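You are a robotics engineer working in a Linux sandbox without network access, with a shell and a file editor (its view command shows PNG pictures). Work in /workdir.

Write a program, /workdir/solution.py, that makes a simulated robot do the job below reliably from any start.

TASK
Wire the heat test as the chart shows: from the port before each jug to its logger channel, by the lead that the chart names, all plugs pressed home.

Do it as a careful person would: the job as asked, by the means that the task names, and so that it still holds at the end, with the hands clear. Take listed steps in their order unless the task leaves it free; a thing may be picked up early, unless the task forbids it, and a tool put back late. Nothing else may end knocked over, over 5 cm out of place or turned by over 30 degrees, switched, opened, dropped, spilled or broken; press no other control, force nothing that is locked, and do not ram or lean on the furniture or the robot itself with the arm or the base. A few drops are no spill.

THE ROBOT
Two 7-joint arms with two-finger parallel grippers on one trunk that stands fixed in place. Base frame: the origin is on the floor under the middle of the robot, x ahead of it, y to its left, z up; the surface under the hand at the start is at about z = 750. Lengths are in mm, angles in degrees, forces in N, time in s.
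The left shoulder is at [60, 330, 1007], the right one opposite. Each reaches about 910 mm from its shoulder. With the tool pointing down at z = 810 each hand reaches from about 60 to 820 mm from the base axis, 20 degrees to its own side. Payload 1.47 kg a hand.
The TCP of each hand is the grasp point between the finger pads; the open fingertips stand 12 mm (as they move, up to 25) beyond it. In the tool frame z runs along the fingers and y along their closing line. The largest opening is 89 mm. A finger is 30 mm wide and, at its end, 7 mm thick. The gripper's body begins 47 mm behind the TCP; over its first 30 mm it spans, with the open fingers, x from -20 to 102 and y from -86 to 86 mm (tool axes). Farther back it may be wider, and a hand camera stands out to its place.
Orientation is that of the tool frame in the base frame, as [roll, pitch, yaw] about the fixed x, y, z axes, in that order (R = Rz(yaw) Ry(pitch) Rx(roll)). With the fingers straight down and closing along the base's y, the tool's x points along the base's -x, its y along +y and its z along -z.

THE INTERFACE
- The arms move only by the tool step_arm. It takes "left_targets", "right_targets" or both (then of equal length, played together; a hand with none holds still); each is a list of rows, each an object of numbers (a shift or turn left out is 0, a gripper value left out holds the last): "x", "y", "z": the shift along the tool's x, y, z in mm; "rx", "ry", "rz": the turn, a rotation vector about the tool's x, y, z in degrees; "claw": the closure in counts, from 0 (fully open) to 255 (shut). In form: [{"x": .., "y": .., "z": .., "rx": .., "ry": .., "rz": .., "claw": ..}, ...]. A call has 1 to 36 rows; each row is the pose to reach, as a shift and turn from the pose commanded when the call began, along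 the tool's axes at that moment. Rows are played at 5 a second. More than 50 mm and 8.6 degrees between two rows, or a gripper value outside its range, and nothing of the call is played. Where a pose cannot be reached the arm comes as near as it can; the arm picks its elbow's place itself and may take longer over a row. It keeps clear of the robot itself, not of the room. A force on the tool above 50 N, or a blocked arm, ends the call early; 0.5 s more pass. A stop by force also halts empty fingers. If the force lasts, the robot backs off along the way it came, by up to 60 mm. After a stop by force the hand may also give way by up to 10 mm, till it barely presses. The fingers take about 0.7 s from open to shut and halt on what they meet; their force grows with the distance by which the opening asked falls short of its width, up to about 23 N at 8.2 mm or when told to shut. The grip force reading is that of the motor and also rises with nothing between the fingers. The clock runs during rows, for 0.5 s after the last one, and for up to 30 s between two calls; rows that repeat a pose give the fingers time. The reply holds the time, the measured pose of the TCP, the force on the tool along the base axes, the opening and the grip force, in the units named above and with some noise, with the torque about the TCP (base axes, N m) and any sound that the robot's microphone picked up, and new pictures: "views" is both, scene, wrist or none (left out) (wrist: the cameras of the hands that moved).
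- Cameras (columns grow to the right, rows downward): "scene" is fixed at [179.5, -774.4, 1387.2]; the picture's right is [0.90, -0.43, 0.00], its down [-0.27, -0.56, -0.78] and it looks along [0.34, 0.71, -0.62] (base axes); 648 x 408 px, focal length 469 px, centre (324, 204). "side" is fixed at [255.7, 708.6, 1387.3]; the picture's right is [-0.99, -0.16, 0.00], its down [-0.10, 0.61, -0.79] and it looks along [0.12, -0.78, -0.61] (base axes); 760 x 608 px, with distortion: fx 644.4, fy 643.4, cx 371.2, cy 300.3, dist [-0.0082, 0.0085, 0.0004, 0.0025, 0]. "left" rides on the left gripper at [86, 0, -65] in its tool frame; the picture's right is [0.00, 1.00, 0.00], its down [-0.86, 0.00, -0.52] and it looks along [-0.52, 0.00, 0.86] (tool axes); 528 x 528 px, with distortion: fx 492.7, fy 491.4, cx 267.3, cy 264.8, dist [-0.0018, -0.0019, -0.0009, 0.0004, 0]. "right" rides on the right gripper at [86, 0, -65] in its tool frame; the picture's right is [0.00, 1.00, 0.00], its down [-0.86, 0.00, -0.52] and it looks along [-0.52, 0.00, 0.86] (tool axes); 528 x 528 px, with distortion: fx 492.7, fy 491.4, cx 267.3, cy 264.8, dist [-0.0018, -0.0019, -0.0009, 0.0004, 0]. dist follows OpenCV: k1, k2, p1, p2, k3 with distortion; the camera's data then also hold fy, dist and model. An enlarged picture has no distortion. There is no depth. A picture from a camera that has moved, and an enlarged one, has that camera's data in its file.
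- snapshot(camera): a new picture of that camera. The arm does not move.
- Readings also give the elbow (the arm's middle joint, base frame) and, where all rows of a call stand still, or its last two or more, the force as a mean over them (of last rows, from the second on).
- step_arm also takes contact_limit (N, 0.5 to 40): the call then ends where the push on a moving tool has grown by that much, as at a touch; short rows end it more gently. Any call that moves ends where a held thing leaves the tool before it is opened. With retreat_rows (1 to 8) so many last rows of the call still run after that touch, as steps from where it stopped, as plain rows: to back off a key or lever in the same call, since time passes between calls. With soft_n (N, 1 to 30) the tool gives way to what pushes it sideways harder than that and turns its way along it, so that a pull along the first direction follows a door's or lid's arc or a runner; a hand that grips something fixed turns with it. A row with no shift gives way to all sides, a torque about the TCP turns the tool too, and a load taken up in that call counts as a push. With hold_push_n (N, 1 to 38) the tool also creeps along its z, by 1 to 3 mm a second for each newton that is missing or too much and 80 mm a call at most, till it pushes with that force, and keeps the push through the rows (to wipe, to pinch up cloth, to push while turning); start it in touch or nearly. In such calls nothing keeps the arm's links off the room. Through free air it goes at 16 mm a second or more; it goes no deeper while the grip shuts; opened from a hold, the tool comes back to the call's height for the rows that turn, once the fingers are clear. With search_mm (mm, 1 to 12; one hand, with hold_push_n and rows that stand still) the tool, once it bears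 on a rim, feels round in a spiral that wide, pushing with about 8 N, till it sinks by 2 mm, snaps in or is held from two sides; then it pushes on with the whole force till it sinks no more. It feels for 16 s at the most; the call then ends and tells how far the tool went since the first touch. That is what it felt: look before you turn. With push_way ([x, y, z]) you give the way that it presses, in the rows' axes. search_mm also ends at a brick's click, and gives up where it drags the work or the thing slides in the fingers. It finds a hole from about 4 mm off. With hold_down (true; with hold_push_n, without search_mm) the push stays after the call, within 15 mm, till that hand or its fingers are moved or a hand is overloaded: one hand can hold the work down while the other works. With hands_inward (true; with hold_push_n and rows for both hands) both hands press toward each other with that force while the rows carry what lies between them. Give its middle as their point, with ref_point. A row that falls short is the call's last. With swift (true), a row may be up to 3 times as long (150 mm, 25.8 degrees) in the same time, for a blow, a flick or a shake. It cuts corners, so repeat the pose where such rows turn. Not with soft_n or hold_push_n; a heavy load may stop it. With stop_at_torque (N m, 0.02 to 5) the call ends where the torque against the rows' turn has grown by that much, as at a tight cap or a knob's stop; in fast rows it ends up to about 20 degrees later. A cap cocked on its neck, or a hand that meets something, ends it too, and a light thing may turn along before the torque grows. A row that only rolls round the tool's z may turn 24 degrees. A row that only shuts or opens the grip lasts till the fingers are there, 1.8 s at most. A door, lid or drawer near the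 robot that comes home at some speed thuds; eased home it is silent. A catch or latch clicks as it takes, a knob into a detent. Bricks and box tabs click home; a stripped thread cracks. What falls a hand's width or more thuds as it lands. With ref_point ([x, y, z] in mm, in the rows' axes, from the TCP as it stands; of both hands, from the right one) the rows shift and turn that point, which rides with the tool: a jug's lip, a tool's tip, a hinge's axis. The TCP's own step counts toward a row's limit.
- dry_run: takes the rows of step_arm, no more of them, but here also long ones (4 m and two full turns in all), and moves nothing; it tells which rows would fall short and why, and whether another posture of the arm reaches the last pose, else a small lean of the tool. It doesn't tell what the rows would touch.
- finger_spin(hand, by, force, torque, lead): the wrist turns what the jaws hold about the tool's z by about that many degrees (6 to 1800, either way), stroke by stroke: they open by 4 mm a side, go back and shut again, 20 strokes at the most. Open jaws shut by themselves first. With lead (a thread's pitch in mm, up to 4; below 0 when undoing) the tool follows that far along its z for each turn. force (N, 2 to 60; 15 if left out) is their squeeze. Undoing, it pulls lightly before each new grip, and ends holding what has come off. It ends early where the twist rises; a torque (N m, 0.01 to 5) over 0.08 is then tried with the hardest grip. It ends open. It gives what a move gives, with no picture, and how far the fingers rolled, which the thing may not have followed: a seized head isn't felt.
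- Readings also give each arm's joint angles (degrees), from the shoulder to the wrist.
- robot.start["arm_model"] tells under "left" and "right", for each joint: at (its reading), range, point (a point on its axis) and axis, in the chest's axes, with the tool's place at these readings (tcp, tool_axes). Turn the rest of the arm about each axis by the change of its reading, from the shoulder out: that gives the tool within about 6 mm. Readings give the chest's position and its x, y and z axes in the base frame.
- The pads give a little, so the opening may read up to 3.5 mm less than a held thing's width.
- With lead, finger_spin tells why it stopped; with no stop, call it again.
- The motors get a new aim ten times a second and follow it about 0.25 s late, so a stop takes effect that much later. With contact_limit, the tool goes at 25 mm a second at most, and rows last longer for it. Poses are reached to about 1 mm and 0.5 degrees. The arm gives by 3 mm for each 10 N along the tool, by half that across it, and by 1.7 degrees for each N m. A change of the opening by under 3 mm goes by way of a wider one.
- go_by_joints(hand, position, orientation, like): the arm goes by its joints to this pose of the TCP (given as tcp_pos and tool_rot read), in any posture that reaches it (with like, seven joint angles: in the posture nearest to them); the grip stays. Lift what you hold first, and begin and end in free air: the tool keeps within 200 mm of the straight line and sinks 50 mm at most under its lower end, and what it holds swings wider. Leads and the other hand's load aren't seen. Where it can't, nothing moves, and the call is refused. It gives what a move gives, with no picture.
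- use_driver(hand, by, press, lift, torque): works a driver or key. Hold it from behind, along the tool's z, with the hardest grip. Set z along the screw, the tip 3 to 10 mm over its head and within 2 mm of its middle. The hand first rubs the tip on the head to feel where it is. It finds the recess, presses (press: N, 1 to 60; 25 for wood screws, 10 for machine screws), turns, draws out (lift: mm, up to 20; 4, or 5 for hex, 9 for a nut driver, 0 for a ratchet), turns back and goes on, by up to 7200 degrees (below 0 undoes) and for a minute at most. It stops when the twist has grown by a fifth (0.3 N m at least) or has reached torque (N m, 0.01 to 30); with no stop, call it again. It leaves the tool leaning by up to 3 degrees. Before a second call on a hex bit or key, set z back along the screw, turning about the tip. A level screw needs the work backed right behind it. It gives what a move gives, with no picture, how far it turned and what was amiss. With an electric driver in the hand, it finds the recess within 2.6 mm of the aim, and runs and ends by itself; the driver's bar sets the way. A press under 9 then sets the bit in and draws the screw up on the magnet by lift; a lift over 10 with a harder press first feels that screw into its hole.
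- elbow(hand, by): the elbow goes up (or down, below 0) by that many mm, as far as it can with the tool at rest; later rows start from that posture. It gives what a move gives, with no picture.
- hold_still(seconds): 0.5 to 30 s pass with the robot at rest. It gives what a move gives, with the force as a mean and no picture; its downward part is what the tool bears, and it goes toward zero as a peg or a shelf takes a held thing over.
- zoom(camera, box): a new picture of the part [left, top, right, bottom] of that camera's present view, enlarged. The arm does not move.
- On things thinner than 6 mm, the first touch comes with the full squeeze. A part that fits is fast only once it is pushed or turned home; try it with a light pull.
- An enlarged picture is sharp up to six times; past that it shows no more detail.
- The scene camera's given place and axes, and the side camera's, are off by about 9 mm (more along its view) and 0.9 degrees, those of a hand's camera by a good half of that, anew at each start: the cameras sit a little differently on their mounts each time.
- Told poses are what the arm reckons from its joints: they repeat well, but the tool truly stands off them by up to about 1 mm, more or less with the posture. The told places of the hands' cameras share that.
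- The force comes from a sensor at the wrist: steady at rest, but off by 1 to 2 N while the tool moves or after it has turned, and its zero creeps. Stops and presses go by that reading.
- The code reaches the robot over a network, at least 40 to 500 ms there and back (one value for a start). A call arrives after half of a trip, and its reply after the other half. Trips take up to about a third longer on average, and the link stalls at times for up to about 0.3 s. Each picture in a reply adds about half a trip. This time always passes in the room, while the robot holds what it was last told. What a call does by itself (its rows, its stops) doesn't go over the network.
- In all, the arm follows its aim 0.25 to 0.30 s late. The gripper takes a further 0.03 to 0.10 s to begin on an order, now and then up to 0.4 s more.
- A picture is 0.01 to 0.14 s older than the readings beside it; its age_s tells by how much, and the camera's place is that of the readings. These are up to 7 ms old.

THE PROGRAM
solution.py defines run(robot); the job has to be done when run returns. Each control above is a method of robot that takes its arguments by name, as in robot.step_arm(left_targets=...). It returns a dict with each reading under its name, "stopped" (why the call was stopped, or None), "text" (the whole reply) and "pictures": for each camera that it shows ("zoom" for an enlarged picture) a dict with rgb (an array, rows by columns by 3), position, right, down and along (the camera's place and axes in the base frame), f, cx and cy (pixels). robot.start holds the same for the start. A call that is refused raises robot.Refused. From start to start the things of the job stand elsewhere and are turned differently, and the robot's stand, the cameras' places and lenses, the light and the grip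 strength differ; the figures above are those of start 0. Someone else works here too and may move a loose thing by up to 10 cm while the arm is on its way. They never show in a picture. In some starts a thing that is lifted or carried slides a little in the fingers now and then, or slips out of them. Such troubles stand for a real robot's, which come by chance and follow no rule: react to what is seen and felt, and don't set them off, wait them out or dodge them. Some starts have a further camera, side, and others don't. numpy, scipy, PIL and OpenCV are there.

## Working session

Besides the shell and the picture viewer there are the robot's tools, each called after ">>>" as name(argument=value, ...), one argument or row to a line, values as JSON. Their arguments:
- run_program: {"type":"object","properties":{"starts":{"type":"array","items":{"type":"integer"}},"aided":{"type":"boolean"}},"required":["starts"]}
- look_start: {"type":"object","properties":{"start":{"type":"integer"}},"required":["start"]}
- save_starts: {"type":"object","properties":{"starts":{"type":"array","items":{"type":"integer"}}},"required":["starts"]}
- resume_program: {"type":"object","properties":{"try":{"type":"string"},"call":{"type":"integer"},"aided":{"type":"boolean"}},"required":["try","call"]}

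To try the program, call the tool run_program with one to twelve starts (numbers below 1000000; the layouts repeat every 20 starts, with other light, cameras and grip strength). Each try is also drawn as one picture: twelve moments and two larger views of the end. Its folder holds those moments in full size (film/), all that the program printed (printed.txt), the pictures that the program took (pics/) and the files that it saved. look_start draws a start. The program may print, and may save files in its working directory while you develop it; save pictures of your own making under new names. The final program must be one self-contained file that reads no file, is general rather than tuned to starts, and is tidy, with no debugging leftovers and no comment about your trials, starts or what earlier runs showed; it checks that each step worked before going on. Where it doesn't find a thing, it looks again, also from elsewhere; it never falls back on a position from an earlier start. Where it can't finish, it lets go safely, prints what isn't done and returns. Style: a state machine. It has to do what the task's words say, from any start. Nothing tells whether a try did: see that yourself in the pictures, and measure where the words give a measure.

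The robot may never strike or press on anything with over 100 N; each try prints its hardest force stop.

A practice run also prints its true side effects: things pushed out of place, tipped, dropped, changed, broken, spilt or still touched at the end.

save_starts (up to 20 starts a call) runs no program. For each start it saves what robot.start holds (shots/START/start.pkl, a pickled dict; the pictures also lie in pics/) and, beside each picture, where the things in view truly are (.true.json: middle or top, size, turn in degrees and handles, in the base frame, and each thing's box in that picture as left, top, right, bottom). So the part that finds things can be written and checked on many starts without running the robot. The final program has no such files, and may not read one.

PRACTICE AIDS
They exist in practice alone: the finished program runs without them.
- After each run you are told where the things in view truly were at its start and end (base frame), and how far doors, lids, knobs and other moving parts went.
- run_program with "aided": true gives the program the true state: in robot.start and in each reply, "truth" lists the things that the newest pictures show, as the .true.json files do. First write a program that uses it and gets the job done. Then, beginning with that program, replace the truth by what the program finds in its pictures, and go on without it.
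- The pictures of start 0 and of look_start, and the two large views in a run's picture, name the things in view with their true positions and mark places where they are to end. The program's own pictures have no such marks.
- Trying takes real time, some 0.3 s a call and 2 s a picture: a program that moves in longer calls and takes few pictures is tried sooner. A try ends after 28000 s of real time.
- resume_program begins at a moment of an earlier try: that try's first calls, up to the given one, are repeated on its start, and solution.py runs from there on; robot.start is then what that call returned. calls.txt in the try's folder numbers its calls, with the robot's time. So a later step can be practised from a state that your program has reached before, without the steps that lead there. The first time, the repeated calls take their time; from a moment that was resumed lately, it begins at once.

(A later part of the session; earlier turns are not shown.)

View /workdir/v/m.png

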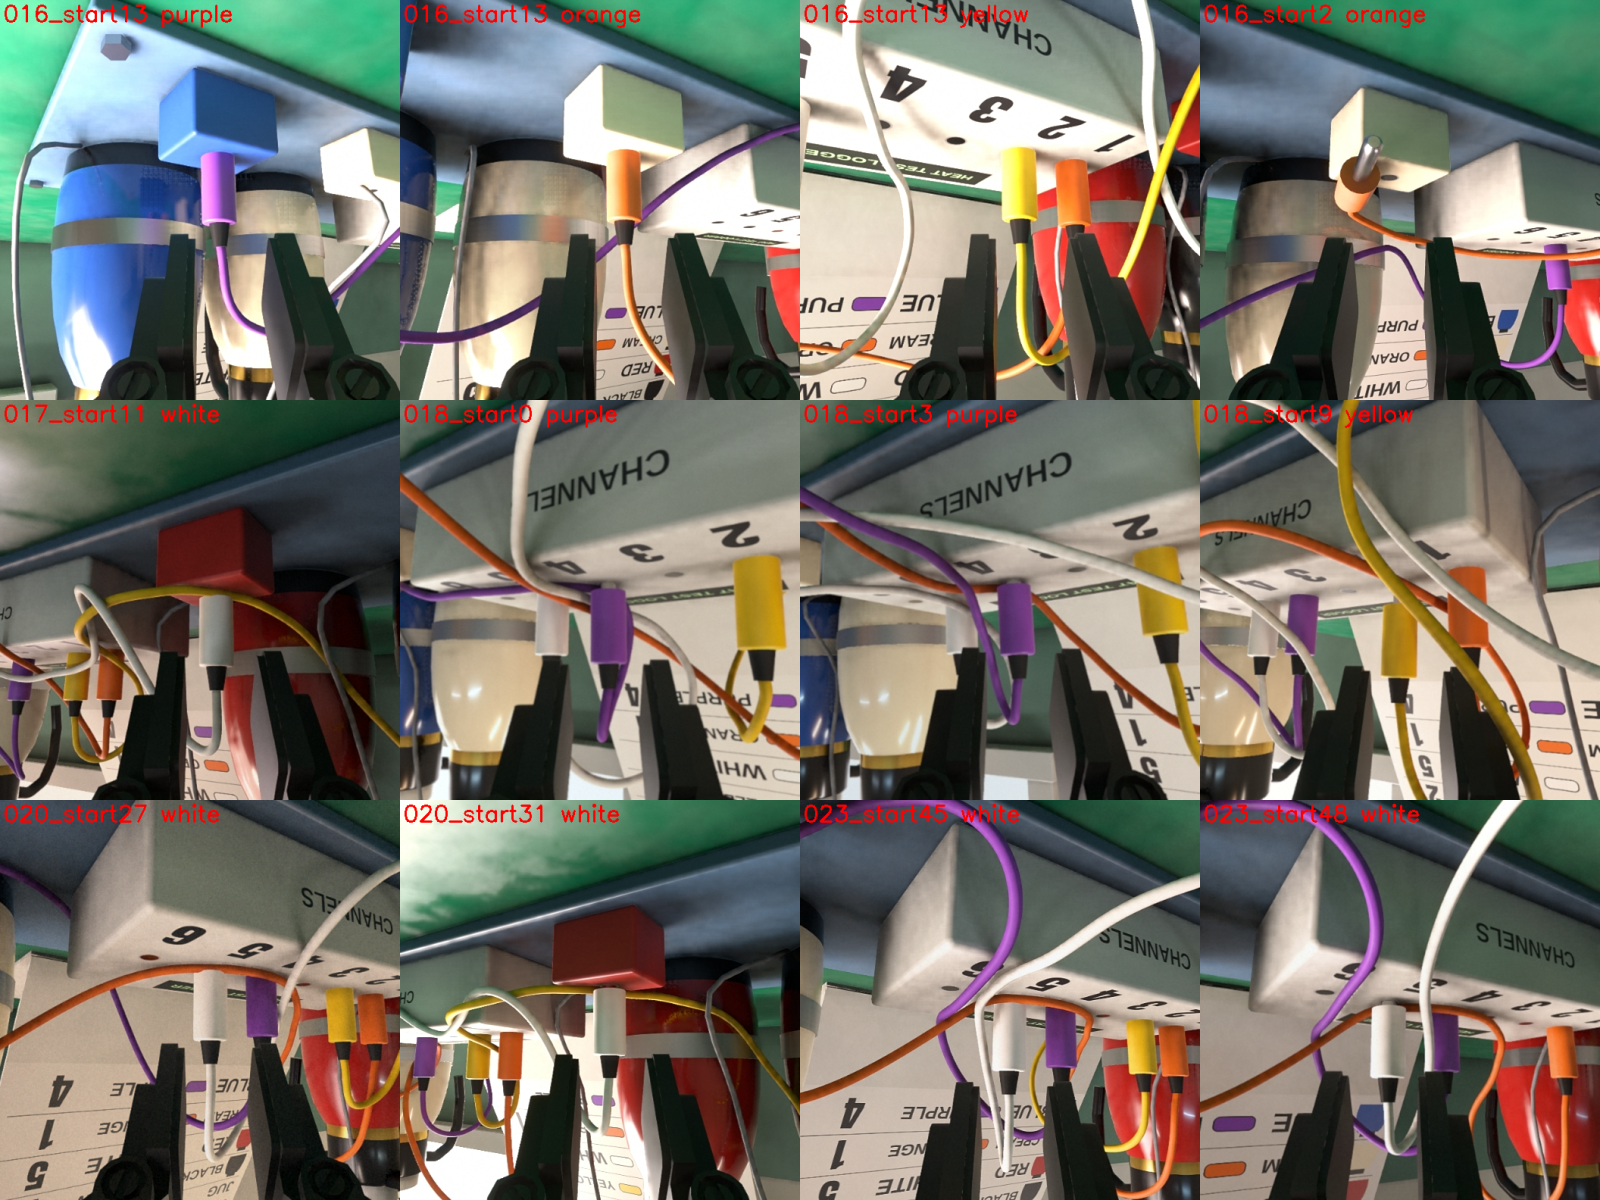

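```bash
cd /workdir && ls && wc -l parts/*.py && cat parts/70_job.py
```

```text
dev
o1
o2
parts
parts_016
parts_020wb
pics
runs
shots
solution.py
start0
v
  150 parts/10_geometry.py
  146 parts/20_board.py
  171 parts/30_plugs.py
   96 parts/40_chart.py
  193 parts/50_rig.py
  114 parts/60_plans.py
  525 parts/70_job.py
 1395 total
# ---------------------------------------------------------------- the job

# Where a hand's camera looks: target in the board's frame (y toward the hand's own side), distance,
# heading (toward the other side) and slant.
BOARD_LOOKS = [((0, 40, 55), 330, 30, 58), ((0, 60, 55), 300, 40, 25), ((0, 100, 55), 330, 85, 25)]
CHART_LOOKS = [((350, 0, 170), 720, 16, 68), ((350, 0, 190), 700, 6, 58), ((350, 0, 190), 760, 24, 58)]
PLUG_LOOKS = [((-160, 280, 0), 400, 90, 0), ((-160, 410, 0), 420, 90, -12), ((-160, 150, 0), 400, 90, 18)]
STRAY_LOOKS = [((-50, 80, 20), 400, 30, 30), ((-50, 300, 20), 400, 10, 30), ((-110, 200, 20), 440, 60, 45)]
CHECK_LOOK = ((-20, 140, 60), 400, 20, 50)
READY_LOOK = ((-60, 0, 0), 560, 40, 30)

# Where the pin feels for the socket after each look at it, as (ahead, across). Under load the wrist
# gives and the pin skids ahead, so it is set down a little short.
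POKES = [[(-1.2, 0)],
         [(-1.2, 0), (-3.6, 0), (1.2, 0)],
         [(-2.4, 1.8), (-2.4, -1.8), (0, 1.8), (0, -1.8), (-6, 0), (3.6, 0)]]
# Places of the open hand at a standing plug, as (ahead, up) from where it would grip one that is home.
# The strokes comb the fingertips past the plug's foot, forth or back.
STAND_OFF, CLEAR_OFF = (-32, 40), (-32, 150)
COMB_STROKES = [[(-4, 10), (-4, -4), (30, -4), (30, 8), (0, 8)], [(0, 12), (32, 12), (32, -4), (-8, -4), (-8, 4)]]
FLUSH = 2.0
PRESS_LIMIT, SNAG_LIMIT = 27.0, 12.0
ARM_GIVE = 0.18  # mm for each newton
TRIES_PER_LEAD, REGRIPS_PER_PLUG = 27, 8


class Job:
    """The state machine. Each state does one step, checks it and returns the next state."""

    def __init__(self, robot):
        self.rig = Rig(robot)
        self.hand = None        # the hand at work; the other one is parked
        self.board = None
        self.views = {}         # what was seen, by subject
        self.wiring = {}        # for each lead's colour: its port and its channel
        self.lanes = {}         # for each lead's colour: its x on the table, in the board's frame
        self.loose = []         # the loose plugs, as last seen
        self.mistaken = []      # what was taken for a plug of the wanted lead, and was none
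        self.filled = {}        # for each socket with a plug in it: the hand that put it there
        self.mouths = {}        # and where that hand saw the socket's mouth
        self.pressed = set()    # those whose plugs were heard or felt to go home
        self.seated = set()     # those whose plugs were then seen to sit flush
        self.tries = Counter()
        self.regrips = Counter()  # of the plug in each socket
        self.grasps = []        # those tried since a plug was last lifted, each with its lead's colour
        # The plug in work: where it is and is to go, and how it is held.
        self.colour = self.plug = self.socket = self.mouth = self.heading = self.grasp = self.held = None

    def run(self):
        state = self.survey
        while state:
            state = state()

    # ------------------------------------------------------------ helpers

    def park(self, hand):
        pose = camera_pose([370, 640 * SIDE[hand], TABLE_Z], 400, -60 * SIDE[hand], 10)
        return self.rig.swing(hand, pose, REST_POSTURE) or self.rig.travel(hand, pose)

    def rise(self):
        """Bring the working hand up to where it may swing. If a lead holds it back, let that slide off."""
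        rig, hand = self.rig, self.hand
        for opening in (OPEN, SNUG, OPEN, SNUG):
            pose = rig.pose(hand)
            height = pose.place[2] - TABLE_Z
            if height > 250 or rig.move(hand, pose.shifted((280 - height) * Z), contact_limit=SNAG_LIMIT):
                return
            slack = rig.pose(hand).shifted(30 * unit(rig.force(hand) - 3 * Z))
            rig.move(hand, slack, contact_limit=SNAG_LIMIT)
            upright = turn(np.cross(slack.axes[:, 2], -Z), np.degrees(1)) @ slack.axes
            self.go(Pose(slack.place, upright), opening=opening, contact_limit=SNAG_LIMIT)

    def use(self, hand):
        if self.hand:
            self.rise()
        if self.hand != hand:
            self.park(OTHER[hand])
            self.hand = hand

    def look_pose(self, target, distance, heading, slant):
        target = self.board.to_base(np.multiply(target, [1, SIDE[self.hand], 1]))
        return camera_pose(target, distance, self.board.yaw - heading * SIDE[self.hand], slant)

    def tour(self, hand, looks, opening=OPEN):
        """Put this hand to work and give a view from each of the looks that it reaches."""
        self.use(hand)
        self.rig.swing(hand, self.look_pose(*looks[0]))
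        for look in looks:
            if self.rig.travel(hand, self.look_pose(*look), opening=opening, settle=1):
                yield self.rig.look(hand)

    def space(self, loose=()):
        standing = [Plug(None, self.board.to_base(SOCKETS[k]), -Z) for k in self.filled if k != self.socket]
        return Space(self.board, standing + [plug for plug in loose if plug.colour != self.colour])

    def passable(self, *poses, opening=AJAR):
        return (self.space().admits([self.rig.pose(self.hand), *poses], opening)
                and self.rig.can_move(self.hand, *poses))

    def go(self, *poses, opening, **options):
        return (self.passable(*poses, opening=opening)
                and self.rig.move(self.hand, *poses, opening=opening, settle=1, **options))

    def haul(self, *poses):
        """Move with a lead in the hand; stop if it snags."""
        return self.rig.move(self.hand, *poses, step=25, settle=1, contact_limit=SNAG_LIMIT)

    def note_plugs(self, view, heights=(BODY_RADIUS,), tilt=3.0):
        """The loose plugs in this view, the surest first."""
        found = []
        for height, colour in itertools.product(heights, filter(self.open_sockets, self.wiring)):
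            spots = self.board.to_base(level_grid(np.arange(-290, 120, 2.0), np.arange(-600, 600, 2.0), height))
            found += find_plugs(view, colour, spots, tilt)
        standing = self.board.to_base(SOCKETS[list(self.filled)] + 15 * Z) - view.place
        found = [plug for plug in distinct(found, -15.0) if plug.score > (0.67 if LEAD_HUES[plug.colour] else 0.82)
                 and (np.linalg.norm(np.cross(standing, unit(plug.at(-15.0) - view.place)), axis=1) > 12).all()]
        self.loose = ([plug for plug in self.loose if not view.shows(plug.at([-46, 30]))]
                      + [plug for plug in found if plug.score > 0.87])
        return found

    def open_sockets(self, colour):
        """The lead's sockets that are neither done nor given up."""
        return [socket for socket in self.wiring[colour]
                if socket not in self.seated and self.regrips[socket] < REGRIPS_PER_PLUG]

    def levelled(self, plug):
        """The plug laid exactly on the table, or None if it doesn't lie about so."""
        middle, way = self.board.from_base(plug.at(-15.0)), unit(plug.way * [1, 1, 0])
        if middle[2] > BODY_RADIUS + 5 or angle_between(way, plug.way) > 8:
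            return None
        return replace(plug, shoulder=self.board.to_base([*middle[:2], BODY_RADIUS]) + 15 * way, way=way)

    def holds(self):
        return self.rig.shut[self.hand] and -1.5 < self.rig.width(self.hand) - self.grasp.width < 2.5

    def over_socket(self, shift, heading=None):
        """The tool's pose that holds the plug upright, its tip shifted so from the socket's mouth."""
        side = turn(Z, self.heading if heading is None else heading) @ -X
        return holding_pose(self.held, self.mouth + shift, -Z, side)

    def headings(self):
        """The ways in which the hand can point at the socket, clear of the plugs beside it."""
        space = self.space()
        inward = [32, 42, 24, 15, 52, 5, -10, 65]
        if self.socket >= len(CHANNELS) and self.hand == "right":
            inward = [-22, -12] + inward  # a jug's probe wire enters its port on the right of the socket
        headings = self.board.yaw - SIDE[self.hand] * np.array(inward)
        return [heading for heading in headings if space.room(self.over_socket(-15 * Z, heading), 18) > 0.5]

    def at_plug(self, *places):
        """The tool's poses at these places (ahead, up) from its grip on a plug that is home."""
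        return [self.over_socket(turn(Z, self.heading) @ [ahead, 0, up - PIN_LENGTH]) for ahead, up in places]

    def side_views(self):
        """The socket and the pin over it as the other hand sees them, across this hand's line of sight."""
        other, views = OTHER[self.hand], []
        across = min(90 + (self.heading - self.board.yaw) * SIDE[self.hand], 75)
        poses = [camera_pose(self.mouth + 30 * Z, 420, self.board.yaw + angle * SIDE[self.hand], 55)
                 for angle in (across, across - 15, across + 15)]
        if any(self.rig.swing(other, pose) and self.rig.move(other, pose, settle=1) for pose in poses):
            views.append(self.rig.zoom(other))
        self.park(other)
        return views

    def fit_standing(self, view, colour, socket):
        """The plug as it stands in this socket, and by how much it stands proud."""
        mouth = self.mouths[socket]
        plug = fit_plug([view], Plug(colour, mouth + 3 * Z, -Z), np.diag([0.7, 0.7, 10]), [0.3 * X], pin=False)
        return plug, plug.shoulder[2] - mouth[2]

    # ------------------------------------------------------------ states

    def survey(self):
        """Find the board and calibrate the cameras on it; look at the chart and the leads on the way."""
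        self.tries["survey"] += 1
        if self.tries["survey"] > 4:
            return self.finish
        views = self.views.setdefault("board", [self.rig.start_view(hand) for hand in SIDE])
        found = find_board(views)
        # Till the board is found, look from well above, farther ahead each time.
        self.board = found or Board(np.array([380.0 + 70 * self.tries["survey"], 0, TABLE_Z + 120]), 0.0)
        self.rig.space = Space(self.board)
        self.views.update(chart=[], leads=[])
        for hand in SIDE:
            self.views["chart"] += self.tour(hand, CHART_LOOKS[:1])
            views += self.tour(hand, BOARD_LOOKS, SURVEY_OPENING)
            self.views["leads"] += self.tour(hand, PLUG_LOOKS[:1], SURVEY_OPENING)
        views += self.views["leads"]
        fit = found and calibrate(views, found)
        if not fit:
            return self.survey
        self.board, self.rig.mounts = fit
        self.rig.gains = {hand: self.rig.gains[hand] * colour_gains(views, hand, self.board) for hand in SIDE}
        for view in views + self.views["chart"]:
            self.rig.correct(view)
        return self.read

    def read(self):
        """Read the chart, from further places if need be, and note where each lead lies."""
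        labels, ports = (find(self.views["board"], self.board) for find in (channel_labels, port_colours))
        if not labels or ports is None:
            return self.survey
        views = itertools.chain(self.views["chart"], *(self.tour(hand, CHART_LOOKS[1:]) for hand in SIDE))
        self.wiring = next(filter(None, (read_chart(view, self.board, labels, ports) for view in views)), {})
        for view in self.views["leads"]:
            self.note_plugs(view)
        for colour in self.wiring:
            xs = [self.board.from_base(plug.at(-40.0))[0] for plug in self.loose if plug.colour == colour]
            self.lanes[colour] = np.mean(xs or PLUG_LOOKS[0][0][0])
        return self.choose if self.wiring else self.survey

    def choose(self):
        """Take the lead nearest the board, which is drawn across no other; one that gives trouble waits."""
        waiting = [colour for colour in filter(self.open_sockets, self.wiring) if self.tries[colour] < TRIES_PER_LEAD]
        if not waiting:
            return self.inspect
        self.colour = max(waiting, key=lambda colour: (-(self.tries[colour] // 9), self.lanes[colour]))
        self.tries[self.colour] += 1
        self.loose = [plug for plug in self.loose if self.open_sockets(plug.colour)]
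        self.socket = next((socket for socket in self.open_sockets(self.colour) if socket in self.filled), None)
        return self.find if self.socket is None else self.revisit

    def find(self):
        """Look for a loose plug of the lead, its port's end first: on the table, then all round the board."""
        sockets, port = self.open_sockets(self.colour), self.wiring[self.colour][0]
        port_side = np.sign(SOCKETS[port, 1])
        hands = sorted(SIDE, key=lambda hand: (SIDE[hand] == port_side) != (port in sockets))
        for (looks, *search), hand in itertools.product([(PLUG_LOOKS,), (STRAY_LOOKS, (12, 36, 62), 20)], hands):
            for view in self.tour(hand, looks):
                for plug in self.note_plugs(view, *search):
                    if plug.colour == self.colour and all(
                            np.linalg.norm(plug.shoulder - place) > 15 for colour, place in self.mistaken
                            if colour == self.colour):
                        self.plug, self.views["plug"] = plug, [view]
                        self.socket = sockets[0 if self.board.from_base(plug.shoulder)[1] * port_side > 0 else -1]
                        return self.close_in
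        self.mistaken.clear()
        self.tries[self.colour] += 2
        return self.choose

    def close_in(self):
        """Look at the plug from near and from another side, which tells its height and tilt."""
        views, middle, pose = self.views["plug"], self.plug.at(-15.0), Grasp().pose(self.plug)
        ray = unit(middle - views[0].place)
        beside = [pose.shifted(pose.axes @ [0, y, -100]) for y in (65, -65)
                  if self.plug.way[1] * SIDE[self.hand] > 0.5]
        around = [camera_pose(middle, 300, -heading * SIDE[self.hand], 30) for heading in (85, 45, 0)]
        options = [pose for group in (beside, around) for pose in sorted(
            group, key=lambda pose: -angle_between(ray, middle - pose.to_base(CAMERA_IN_TOOL)))]
        if not any(self.go(pose, opening=AJAR) for pose in options):
            return self.choose
        views.append(self.rig.look(self.hand))
        across = unit(np.cross(Z, self.plug.way))
        shifts = np.array([2 * across, 2 * np.cross(ray, across), 4 * ray])
        plug = fit_plug(views, self.plug, shifts, [4 * Z, 4 * across])
        for tilt in (0, 40, 80, -40) if plug.score < 0.9 else ():
            way = turn(across, tilt) @ self.plug.way
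            wide = fit_plug(views, replace(plug, shoulder=middle + 15 * way, way=way), shifts * [[1], [1], [5]],
                            [10 * np.cross(way, across), 20 * across], stiffness=0.001)
            plug = wide if wide.score > plug.score + 0.03 else plug
        if tail_contrast(views, plug.reversed()) > tail_contrast(views, plug):
            plug = fit_plug(views, plug.reversed(), shifts, [4 * Z, 4 * across])
        if plug.score < (0.65 if LEAD_HUES[self.colour] else 0.8) or colour_of(views[-1], plug) != self.colour:
            self.mistaken.append((self.colour, self.plug.shoulder))
            return self.choose
        self.plug = self.levelled(plug) or plug
        return self.plan

    def plan(self):
        """Choose a grasp with room to pinch the plug, or at least to drag it, and bring a hand over it."""
        space, plug = self.space(self.loose), self.plug
        leftward = plug.way[1] + self.board.from_base(plug.shoulder)[1] / 500
        failed = [grasp for colour, grasp in self.grasps if colour == self.colour]
        for lowest, grasp in itertools.product((3.5, 11), GRASPS):
            if grasp in failed or sum(other.along == grasp.along for other in failed) > 2 or any(
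                    space.room(grasp.pose(plug, height), grasp.opening) < 0.1 for height in (lowest, 15, 60)):
                continue
            self.grasp, path = grasp, [grasp.pose(plug, 60), grasp.pose(plug, 22)]
            for hand in sorted(SIDE, key=lambda hand: -SIDE[hand] * leftward):
                if self.rig.arms[hand].posture(grasp.pose(plug)) is None:
                    continue
                if hand != self.hand or not self.rig.pose(hand).near(path[0], 300, 50) or not self.passable(*path):
                    self.use(hand)
                    self.rig.swing(hand, path[0].shifted((TABLE_Z + 320 - path[0].place[2]) * Z - 30 * X))
                if self.passable(*path, opening=grasp.opening):
                    self.grasps.append((self.colour, grasp))
                    over = (self.rig.move(hand, path[0], opening=grasp.opening)
                            and self.rig.move(hand, path[1], settle=1, contact_limit=5))
                    return self.aim if over else self.choose
        self.tries[self.colour] += 2
        self.grasps.clear()
        return self.choose

    def aim(self):
        """Take a last look from just over the plug."""
        view, up, lying = self.rig.look(self.hand), self.grasp.up(self.plug), self.levelled(self.plug)
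        views, rise = ([view], 0.5) if lying else ([self.views["plug"][-1], view], 3)
        plug = fit_plug(views, self.plug, np.diag([2.5, 2.5, rise]), [3 * up, 2 * rise * np.cross(up, self.plug.way)],
                        stiffness=0.001, tail=False)
        if plug.score < 0.7 or colour_of(view, plug) != self.colour:
            return self.choose
        self.plug = self.levelled(plug) or plug
        return self.pinch

    def pinch(self):
        """Lower the fingers round the plug, narrow them so that no cable gets in, touch down and shut them."""
        rig, hand, grasp, up = self.rig, self.hand, self.grasp, self.grasp.up(self.plug)
        rig.move(hand, grasp.pose(self.plug, 18), grasp.pose(self.plug, 5.5), step=2, contact_limit=3)
        rig.grip(hand, grasp.width + 1.5)
        rig.move(hand, grasp.pose(self.plug, -2), step=1.5, contact_limit=3)
        short = (rig.pose(hand).place - grasp.pose(self.plug).place) @ up
        if short > 6:
            return self.drag if short < 2 * BODY_RADIUS else self.back_off
        rig.grip(hand, 0)
        if abs(rig.width(hand) - grasp.width) > 1.2:
            return self.back_off
        held = self.plug.within(rig.pose(hand))
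        self.held = replace(held, shoulder=held.shoulder * [1, 0, 1], way=unit(held.way * [1, 0, 1]))
        return self.lift

    def drag(self):
        """The fingers came down on something beside the plug: push it aside between them."""
        pose = self.rig.pose(self.hand).shifted(1.0 * Z)
        across = unit(pose.axes[:, 1] * [1, 1, 0])
        middle = self.board.to_base([PLUG_LOOKS[0][0][0], 0, 0])
        across *= np.sign(across @ ((middle - self.plug.shoulder) * [1, 0.1, 0]))
        self.rig.move(self.hand, pose, pose.shifted(30 * across), step=4, contact_limit=8)
        return self.back_off

    def lift(self):
        """Lift the plug; from on or beside the board, bring it out in front of that."""
        pose, (x, _, z) = self.rig.pose(self.hand), self.board.from_base(self.plug.at(-15.0))
        if x < -65:
            path = [pose.shifted(max(58 - z, 10) * Z - 15 * self.plug.way)]
        else:
            path = [pose.shifted(max(125 - z, 10) * Z + ahead * X) for ahead in (0, -130 - x)]
        if not self.haul(*path) or not self.holds():
            return self.back_off
        self.grasps.clear()
        self.tries["looks at the socket"] = 0
        return self.carry if self.grasp.inserts else self.lay_down

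    def carry(self):
        """Stand the plug upright in front of its socket and bring it over that."""
        self.mouth, side = self.board.to_base(SOCKETS[self.socket]), SIDE[self.hand]
        before = turn(Z, self.board.yaw) @ [-102 - SOCKETS[self.socket, 0], 10 * side, 60]
        for self.heading in self.headings():
            path = [self.over_socket(before, self.board.yaw - 60 * side),
                    self.over_socket(45 * Z), self.over_socket(22 * Z)]
            if self.passable(*path, self.over_socket(0 * Z)):
                return self.align if self.haul(*path) else self.back_off
        return self.lay_down

    def align(self):
        """See with both hands' cameras how the plug sits in the fingers now, and where the socket is."""
        if not self.holds() or not self.rig.pose(self.hand).near(self.over_socket(22 * Z), 10, 5):
            return self.back_off
        others, view = self.side_views(), self.rig.look(self.hand)
        self.mouth = self.mouth + socket_offset(view, self.mouth)
        for other in others:
            other.place = other.place - socket_offset(other, self.mouth)
        plug, hinge = self.held.out_of(view.tool), view.tool.axes[:, 1]
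        normal = np.cross(hinge, plug.way)
        plug = fit_plug([view, *others], plug, [4 * plug.way, hinge, 2 * len(others) * normal],
                        [normal, 8 * len(others) * hinge], pivot=-22.0, tail=False)
        self.held = plug.within(view.tool)
        turned = angle_between(self.held.way, Grasp().held(self.colour).way)
        fit_to_enter = self.holds() and turned < 13 and colour_of(view, plug, 0.4) in (self.colour, "white")
        return self.enter if fit_to_enter else self.back_off

    def enter(self):
        """Feel the pin into the socket."""
        rig, hand = self.rig, self.hand
        for offset in POKES[self.tries["looks at the socket"]]:
            shift = turn(Z, self.heading) @ [*offset, 0]
            above, inside = self.over_socket(shift + 5 * Z), self.over_socket(shift - 8 * Z)
            if not rig.move(hand, above, step=5, contact_limit=6):
                break
            rig.move(hand, above.shifted(-3 * Z), inside, step=1.5, contact_limit=11)
            if not self.holds():
                return self.back_off
            if rig.pose(hand).place[2] < inside.place[2] + 2.5:
                self.filled[self.socket], self.mouths[self.socket] = hand, self.mouth
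                return self.press
            rig.move(hand, rig.pose(hand).shifted(6 * Z))
        self.tries["looks at the socket"] += 1
        rig.move(hand, self.over_socket(22 * Z), step=10, settle=1)
        return self.align if self.tries["looks at the socket"] < len(POKES) else self.back_off

    def press(self):
        """Push the plug in by steps, giving way sideways so that it cannot jam, till it snaps home."""
        rig, hand = self.rig, self.hand
        snaps, force = rig.sounds["snap"], rig.force(hand)
        for _ in range(16):
            force = rig.nudge(hand, ARM_GIVE * force * [1, 1, 0] - np.clip(0.3 * (PRESS_LIMIT - force[2]), 0, 4) * Z)
            proud = self.held.out_of(rig.pose(hand)).shoulder[2] - self.mouth[2]
            if rig.sounds["snap"] > snaps or not self.holds() or proud < -8:
                break
        if rig.sounds["snap"] > snaps:
            force = rig.nudge(hand, ARM_GIVE * force * [1, 1, 0] - 1.5 * Z)
            self.pressed.add(self.socket)
        elif self.regrips[self.socket] and force[2] > 0.7 * PRESS_LIMIT:
            self.pressed.add(self.socket)
        rig.nudge(hand, ARM_GIVE * force)
        return self.release

    def release(self):
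        """Let go and draw the hand back the way it points."""
        self.rig.grip(self.hand, SNUG + 2)
        self.rig.move(self.hand, *self.at_plug(STAND_OFF), step=20, settle=1)
        return self.verify

    def verify(self):
        """See whether the plug sits flush on its socket."""
        self.plug, proud = self.fit_standing(self.rig.look(self.hand), self.colour, self.socket)
        if self.socket in self.pressed and self.plug.score > 0.4 and proud < FLUSH:
            self.seated.add(self.socket)
            return self.withdraw
        worth_another_try = self.socket in self.filled and self.socket in self.open_sockets(self.colour)
        return self.regrip if worth_another_try else self.withdraw

    def withdraw(self):
        """Take the hand up and away from the board."""
        self.rise()
        self.rig.travel(self.hand, self.look_pose(*READY_LOOK), opening=OPEN)
        return self.choose

    def revisit(self):
        """Go back to a plug that stands in its socket, but may not be home."""
        self.use(self.filled[self.socket])
        self.held, self.mouth = Grasp().held(self.colour), self.mouths[self.socket]
        self.rig.swing(self.hand, self.look_pose(*READY_LOOK))
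        for self.heading in self.headings():
            if self.go(*self.at_plug(CLEAR_OFF, STAND_OFF), opening=SNUG):
                return self.verify
        return self.choose

    def regrip(self):
        """Take the standing plug afresh. If it is as proud as a cable is thick, comb that out from under it."""
        rig, hand, count = self.rig, self.hand, self.regrips[self.socket]
        self.regrips[self.socket] += 1
        self.grasp, self.held = Grasp(), Grasp().held(self.colour)
        self.mouth = np.r_[self.plug.shoulder[:2], self.mouths[self.socket][2]]
        proud = max(self.plug.shoulder[2] - self.mouth[2], 0) if self.plug.score > 0.4 else 10
        headings = np.roll(sorted(self.headings(), key=lambda heading: abs(heading - self.board.yaw)), count // 2 * -3)
        strokes = [COMB_STROKES[count % 2], []] if FLUSH < proud < 7 else [[]]
        for stroke, self.heading in itertools.product(strokes, headings):
            path = self.at_plug(STAND_OFF, *stroke, (0, proud))
            if self.passable(*path, opening=SNUG - 1):
                if rig.move(hand, *path, step=3, opening=SNUG, contact_limit=12):
                    rig.grip(hand, 0)
                break
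        if rig.width(hand) < PIN_RADIUS:
            del self.filled[self.socket], self.regrips[self.socket]
            self.pressed.discard(self.socket)
        return self.press if self.holds() else self.release

    def lay_down(self):
        """Lay the plug on a free spot of the table, its pin outward, to take it afresh."""
        rig, hand, (port, channel) = self.rig, self.hand, self.wiring[self.colour]
        side = np.sign(SOCKETS[port, 1]) * (1 if self.socket == port else -1)
        far = np.clip(400 - abs(SOCKETS[port, 1]), 0, 250) if self.socket == channel and port in self.filled else 250
        now = np.cross(Z, rig.pose(hand).axes[:, 1]) * self.grasp.facing
        wanted = turn(Z, self.board.yaw) @ Y * side
        swing = np.degrees(np.arctan2(np.cross(now, wanted)[2], now @ wanted))
        spots = sorted(itertools.product(range(-215, -100, 15), (0, -40, 40)),
                       key=lambda spot: abs(spot[0] - self.lanes[self.colour]) + abs(spot[1]))
        space = self.space(self.loose)
        for part in (1, 0.7, 0.4, 0):
            way = turn(Z, part * swing) @ unit(now)
            poses = (holding_pose(self.held, self.board.to_base([x, side * (far + y), BODY_RADIUS]) + 45 * way, way, Z)
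                     for x, y in spots)
            free = (pose for pose in poses
                    if min(space.room(pose.shifted(8 * Z + 20 * way), 30), space.room(pose.shifted(8 * Z), 10)) > 3)
            paths = ([pose.shifted(70 * Z), pose.shifted(25 * Z)] for pose in itertools.islice(free, 5))
            if path := next((path for path in paths if self.passable(*path)), None):
                self.haul(*path)
                break
        pose = rig.pose(hand)
        rig.move(hand, pose.shifted((TABLE_Z + 15 - pose.place[2]) * Z), step=3, contact_limit=3)
        rig.grip(hand, self.grasp.opening)
        return self.choose

    def back_off(self):
        """After a step that failed: lay down what is still held, else open the fingers; then begin afresh."""
        if not self.holds() or self.rig.pose(self.hand).place[2] < TABLE_Z + 50:
            self.rig.grip(self.hand, max(self.grasp.opening, self.rig.width(self.hand) + 5))
            return self.choose
        raised = self.rig.pose(self.hand).shifted(35 * Z)
        ahead = min(-120 - self.board.from_base(raised.place)[0], 0)
        self.haul(raised, raised.shifted(ahead * X))
        return self.lay_down

    def inspect(self):
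        """Look at all plugs. Go back to any that isn't seen in its place, and to all if one was heard to pop."""
        self.tries["inspect"] += 1
        views = [view for hand in (self.hand, OTHER[self.hand]) for view in self.tour(hand, [CHECK_LOOK])]
        popped = self.rig.sounds.pop("pop", 0)
        doubts = set()
        for colour, sockets in self.wiring.items():
            for socket in self.seated.intersection(sockets):
                mouth = self.board.to_base(SOCKETS[socket])
                fits = [self.fit_standing(view, colour, socket) for view in views
                        if view.shows([mouth, mouth + 40 * Z])]
                seen = any(plug.score > 0.4 and proud < 9 for plug, proud in fits)
                if popped or not seen and self.tries["inspect"] == 1:
                    doubts.add(socket)
        self.seated -= doubts
        self.pressed -= doubts
        return self.choose if doubts else self.finish

    def finish(self):
        """Park the hand and tell what is not done."""
        self.rise()
        self.park(self.hand)
        if not self.wiring:
            print("Not done: the board was not found or the chart not read.")
        for colour, sockets in self.wiring.items():
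            for socket in set(sockets) - self.seated:
                place = f"channel {socket + 1}" if socket < len(CHANNELS) else "its jug's port"
                print(f"Not done: the {colour} lead is not home in {place}.")


def run(robot):
    Job(robot).run()
```

```bash
cd /workdir && cat parts/60_plans.py
```

```text
# ---------------------------------------------------------------- grasps and free space

OPEN, AJAR, SNUG = 88.8, 23.0, 19.0
FINGERTIP = np.array([0.0, 0.0, 25.0])

# Solids are boxes (low corner, high corner) grown by a radius. These stand fixed in the board's frame:
# the table, the plate, the logger, the ports and the jugs with their probes.
FIXTURES = ([((-2000, -2000, -100), (2000, 2000, 0), 0), ((-55, -335, 0), (160, 335, 9), 0),
             ((-47, -96, 0), (53, 96, 55), 0)]
            + [((-47, y - 24, 0), (-9, y + 24, z), 0) for _, y, z in PORTS]
            + [((75, y, 0), (75, y, 185), 54) for _, y, _ in PORTS])


def hand_solids(opening):
    """The fingers, knuckles, palm, camera and wrist in the tool's frame, each with a step to sample it by."""
    pad = opening / 2
    half = [((-15, pad, 5), (15, pad + 7.5, 25), 4),
            ((-15, pad, -20), (15, pad + 13, 5), 7),
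            ((-18, pad, -50), (18, pad + 42, -22), 12),
            ((-22, 0, -130), (32, 60, -47), 20),
            ((-62, 0, -128), (-30, 30, -86), 20),
            ((78, 0, -98), (110, 22, -62), 16),
            ((-45, 0, -280), (45, 45, -130), 30)]
    return [(*np.sort(np.multiply(corners, [1, side, 1]), 0), step) for *corners, step in half for side in (1, -1)]


def box_points(low, high, step):
    spans = [np.linspace(a, b, int(np.ceil((b - a) / step)) + 1) for a, b in zip(low, high)]
    return np.stack(np.meshgrid(*spans), -1).reshape(-1, 3)


def box_distances(points, boxes):
    """From each point (rows) to each box (columns), below zero inside it."""
    low, high = (np.array([box[corner] for box in boxes], np.float32) for corner in (0, 1))
    points = points.astype(np.float32)[:, None]
    gaps = np.maximum(low - points, points - high)
    return np.linalg.norm(np.maximum(gaps, 0), axis=2) + np.minimum(gaps.max(2), 0)


class Space:
    """What the hand has to keep clear of: the fixtures and these plugs, each as a row of beads."""

    def __init__(self, board, plugs=()):
        beads = [(a, BODY_RADIUS) for a in np.arange(-28, 0, 4)] + [(a, PIN_RADIUS) for a in np.arange(-39, 30, 3)]
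        self.board = board
        self.beads = np.reshape([plug.at(along) for plug in plugs for along, _ in beads], (-1, 3))
        self.radii = np.reshape([radius for _ in plugs for _, radius in beads], (-1, 1))

    def room(self, pose, opening):
        """The hand's least distance from the solids, below zero where it is inside one."""
        hand = hand_solids(opening)
        points = self.board.from_base(pose.to_base(np.vstack([box_points(*solid) for solid in hand])))
        nearest = (box_distances(points, FIXTURES) - [radius for _, _, radius in FIXTURES]).min()
        return (box_distances(pose.from_base(self.beads), hand) - self.radii).min(initial=nearest)

    def admits(self, poses, opening):
        """Whether the hand stays clear on straight lines from the first of these poses through the others."""
        return all(self.room(pose, opening) > 0
                   for here, goal in itertools.pairwise(poses) for pose in here.steps_to(goal, 20, 6))


@dataclass(frozen=True)
class Grasp:
    """A way to pinch a plug. With the default place, lean and facing it can go into a socket."""
    along: float = -15.5  # where on the plug's axis the fingertips' middle is
    lean: float = 45.0    # of the hand, away from its camera
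    facing: int = 1       # 1 with the camera toward the pin, -1 toward the cable
    roll: float = 0.0     # round the plug's axis
    spare: float = 8.0    # between the open fingers and the plug

    @property
    def inserts(self):
        return (self.along, self.lean, self.facing) == (Grasp.along, Grasp.lean, Grasp.facing)

    @property
    def width(self):
        return 2 * (BODY_RADIUS if self.along < 0 else PIN_RADIUS)

    @property
    def opening(self):
        return self.width + self.spare

    def up(self, plug):
        """The side from which the fingers come: the top, or the front of a plug that hangs."""
        side = Z if abs(plug.way[2]) < 0.8 else -X
        return turn(plug.way, self.roll) @ unit(side - (side @ plug.way) * plug.way)

    def pose(self, plug, height=0.0):
        """The tool's pose, so far short of where the fingers reach the underside of the plug's body."""
        way, up = self.facing * plug.way, self.up(plug)
        axes = np.c_[way, np.cross(way, up), -up] @ turn(Y, self.lean)
        tip = plug.at(self.along) + (15 * abs(np.sin(np.radians(self.lean))) - BODY_RADIUS + height) * up
        return Pose(tip - axes @ FINGERTIP, axes)

    def held(self, colour):
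        """A plug held just so, in the tool's frame."""
        plug = Plug(colour, np.zeros(3), X)
        return plug.within(self.pose(plug))


# The grasps to choose from, the best first. Those that cannot insert serve to lay a plug out afresh.
GRASPS = ([Grasp(roll=roll, spare=spare) for roll in (0, 12, -12, 35, -35) for spare in (8, 4.5)]
          + [Grasp(along, lean, facing, roll, spare) for roll, spare in ((0, 6), (0, 3), (12, 5), (-12, 5))
             for along, lean, facing in itertools.product((-15, 17, 27, -25), (0, 25, 45, -25, -45), (1, -1))])


def holding_pose(held, tip, way, side):
    """The tool's pose that gives the held plug this tip and way, with the hand on this side of it."""
    normal = unit(np.cross(Y, held.way))
    normal *= -np.sign(normal[2])
    axes = np.c_[way, side, np.cross(way, side)] @ np.c_[held.way, normal, np.cross(held.way, normal)].T
    return Pose(tip - axes @ held.at(PIN_LENGTH), axes)
```

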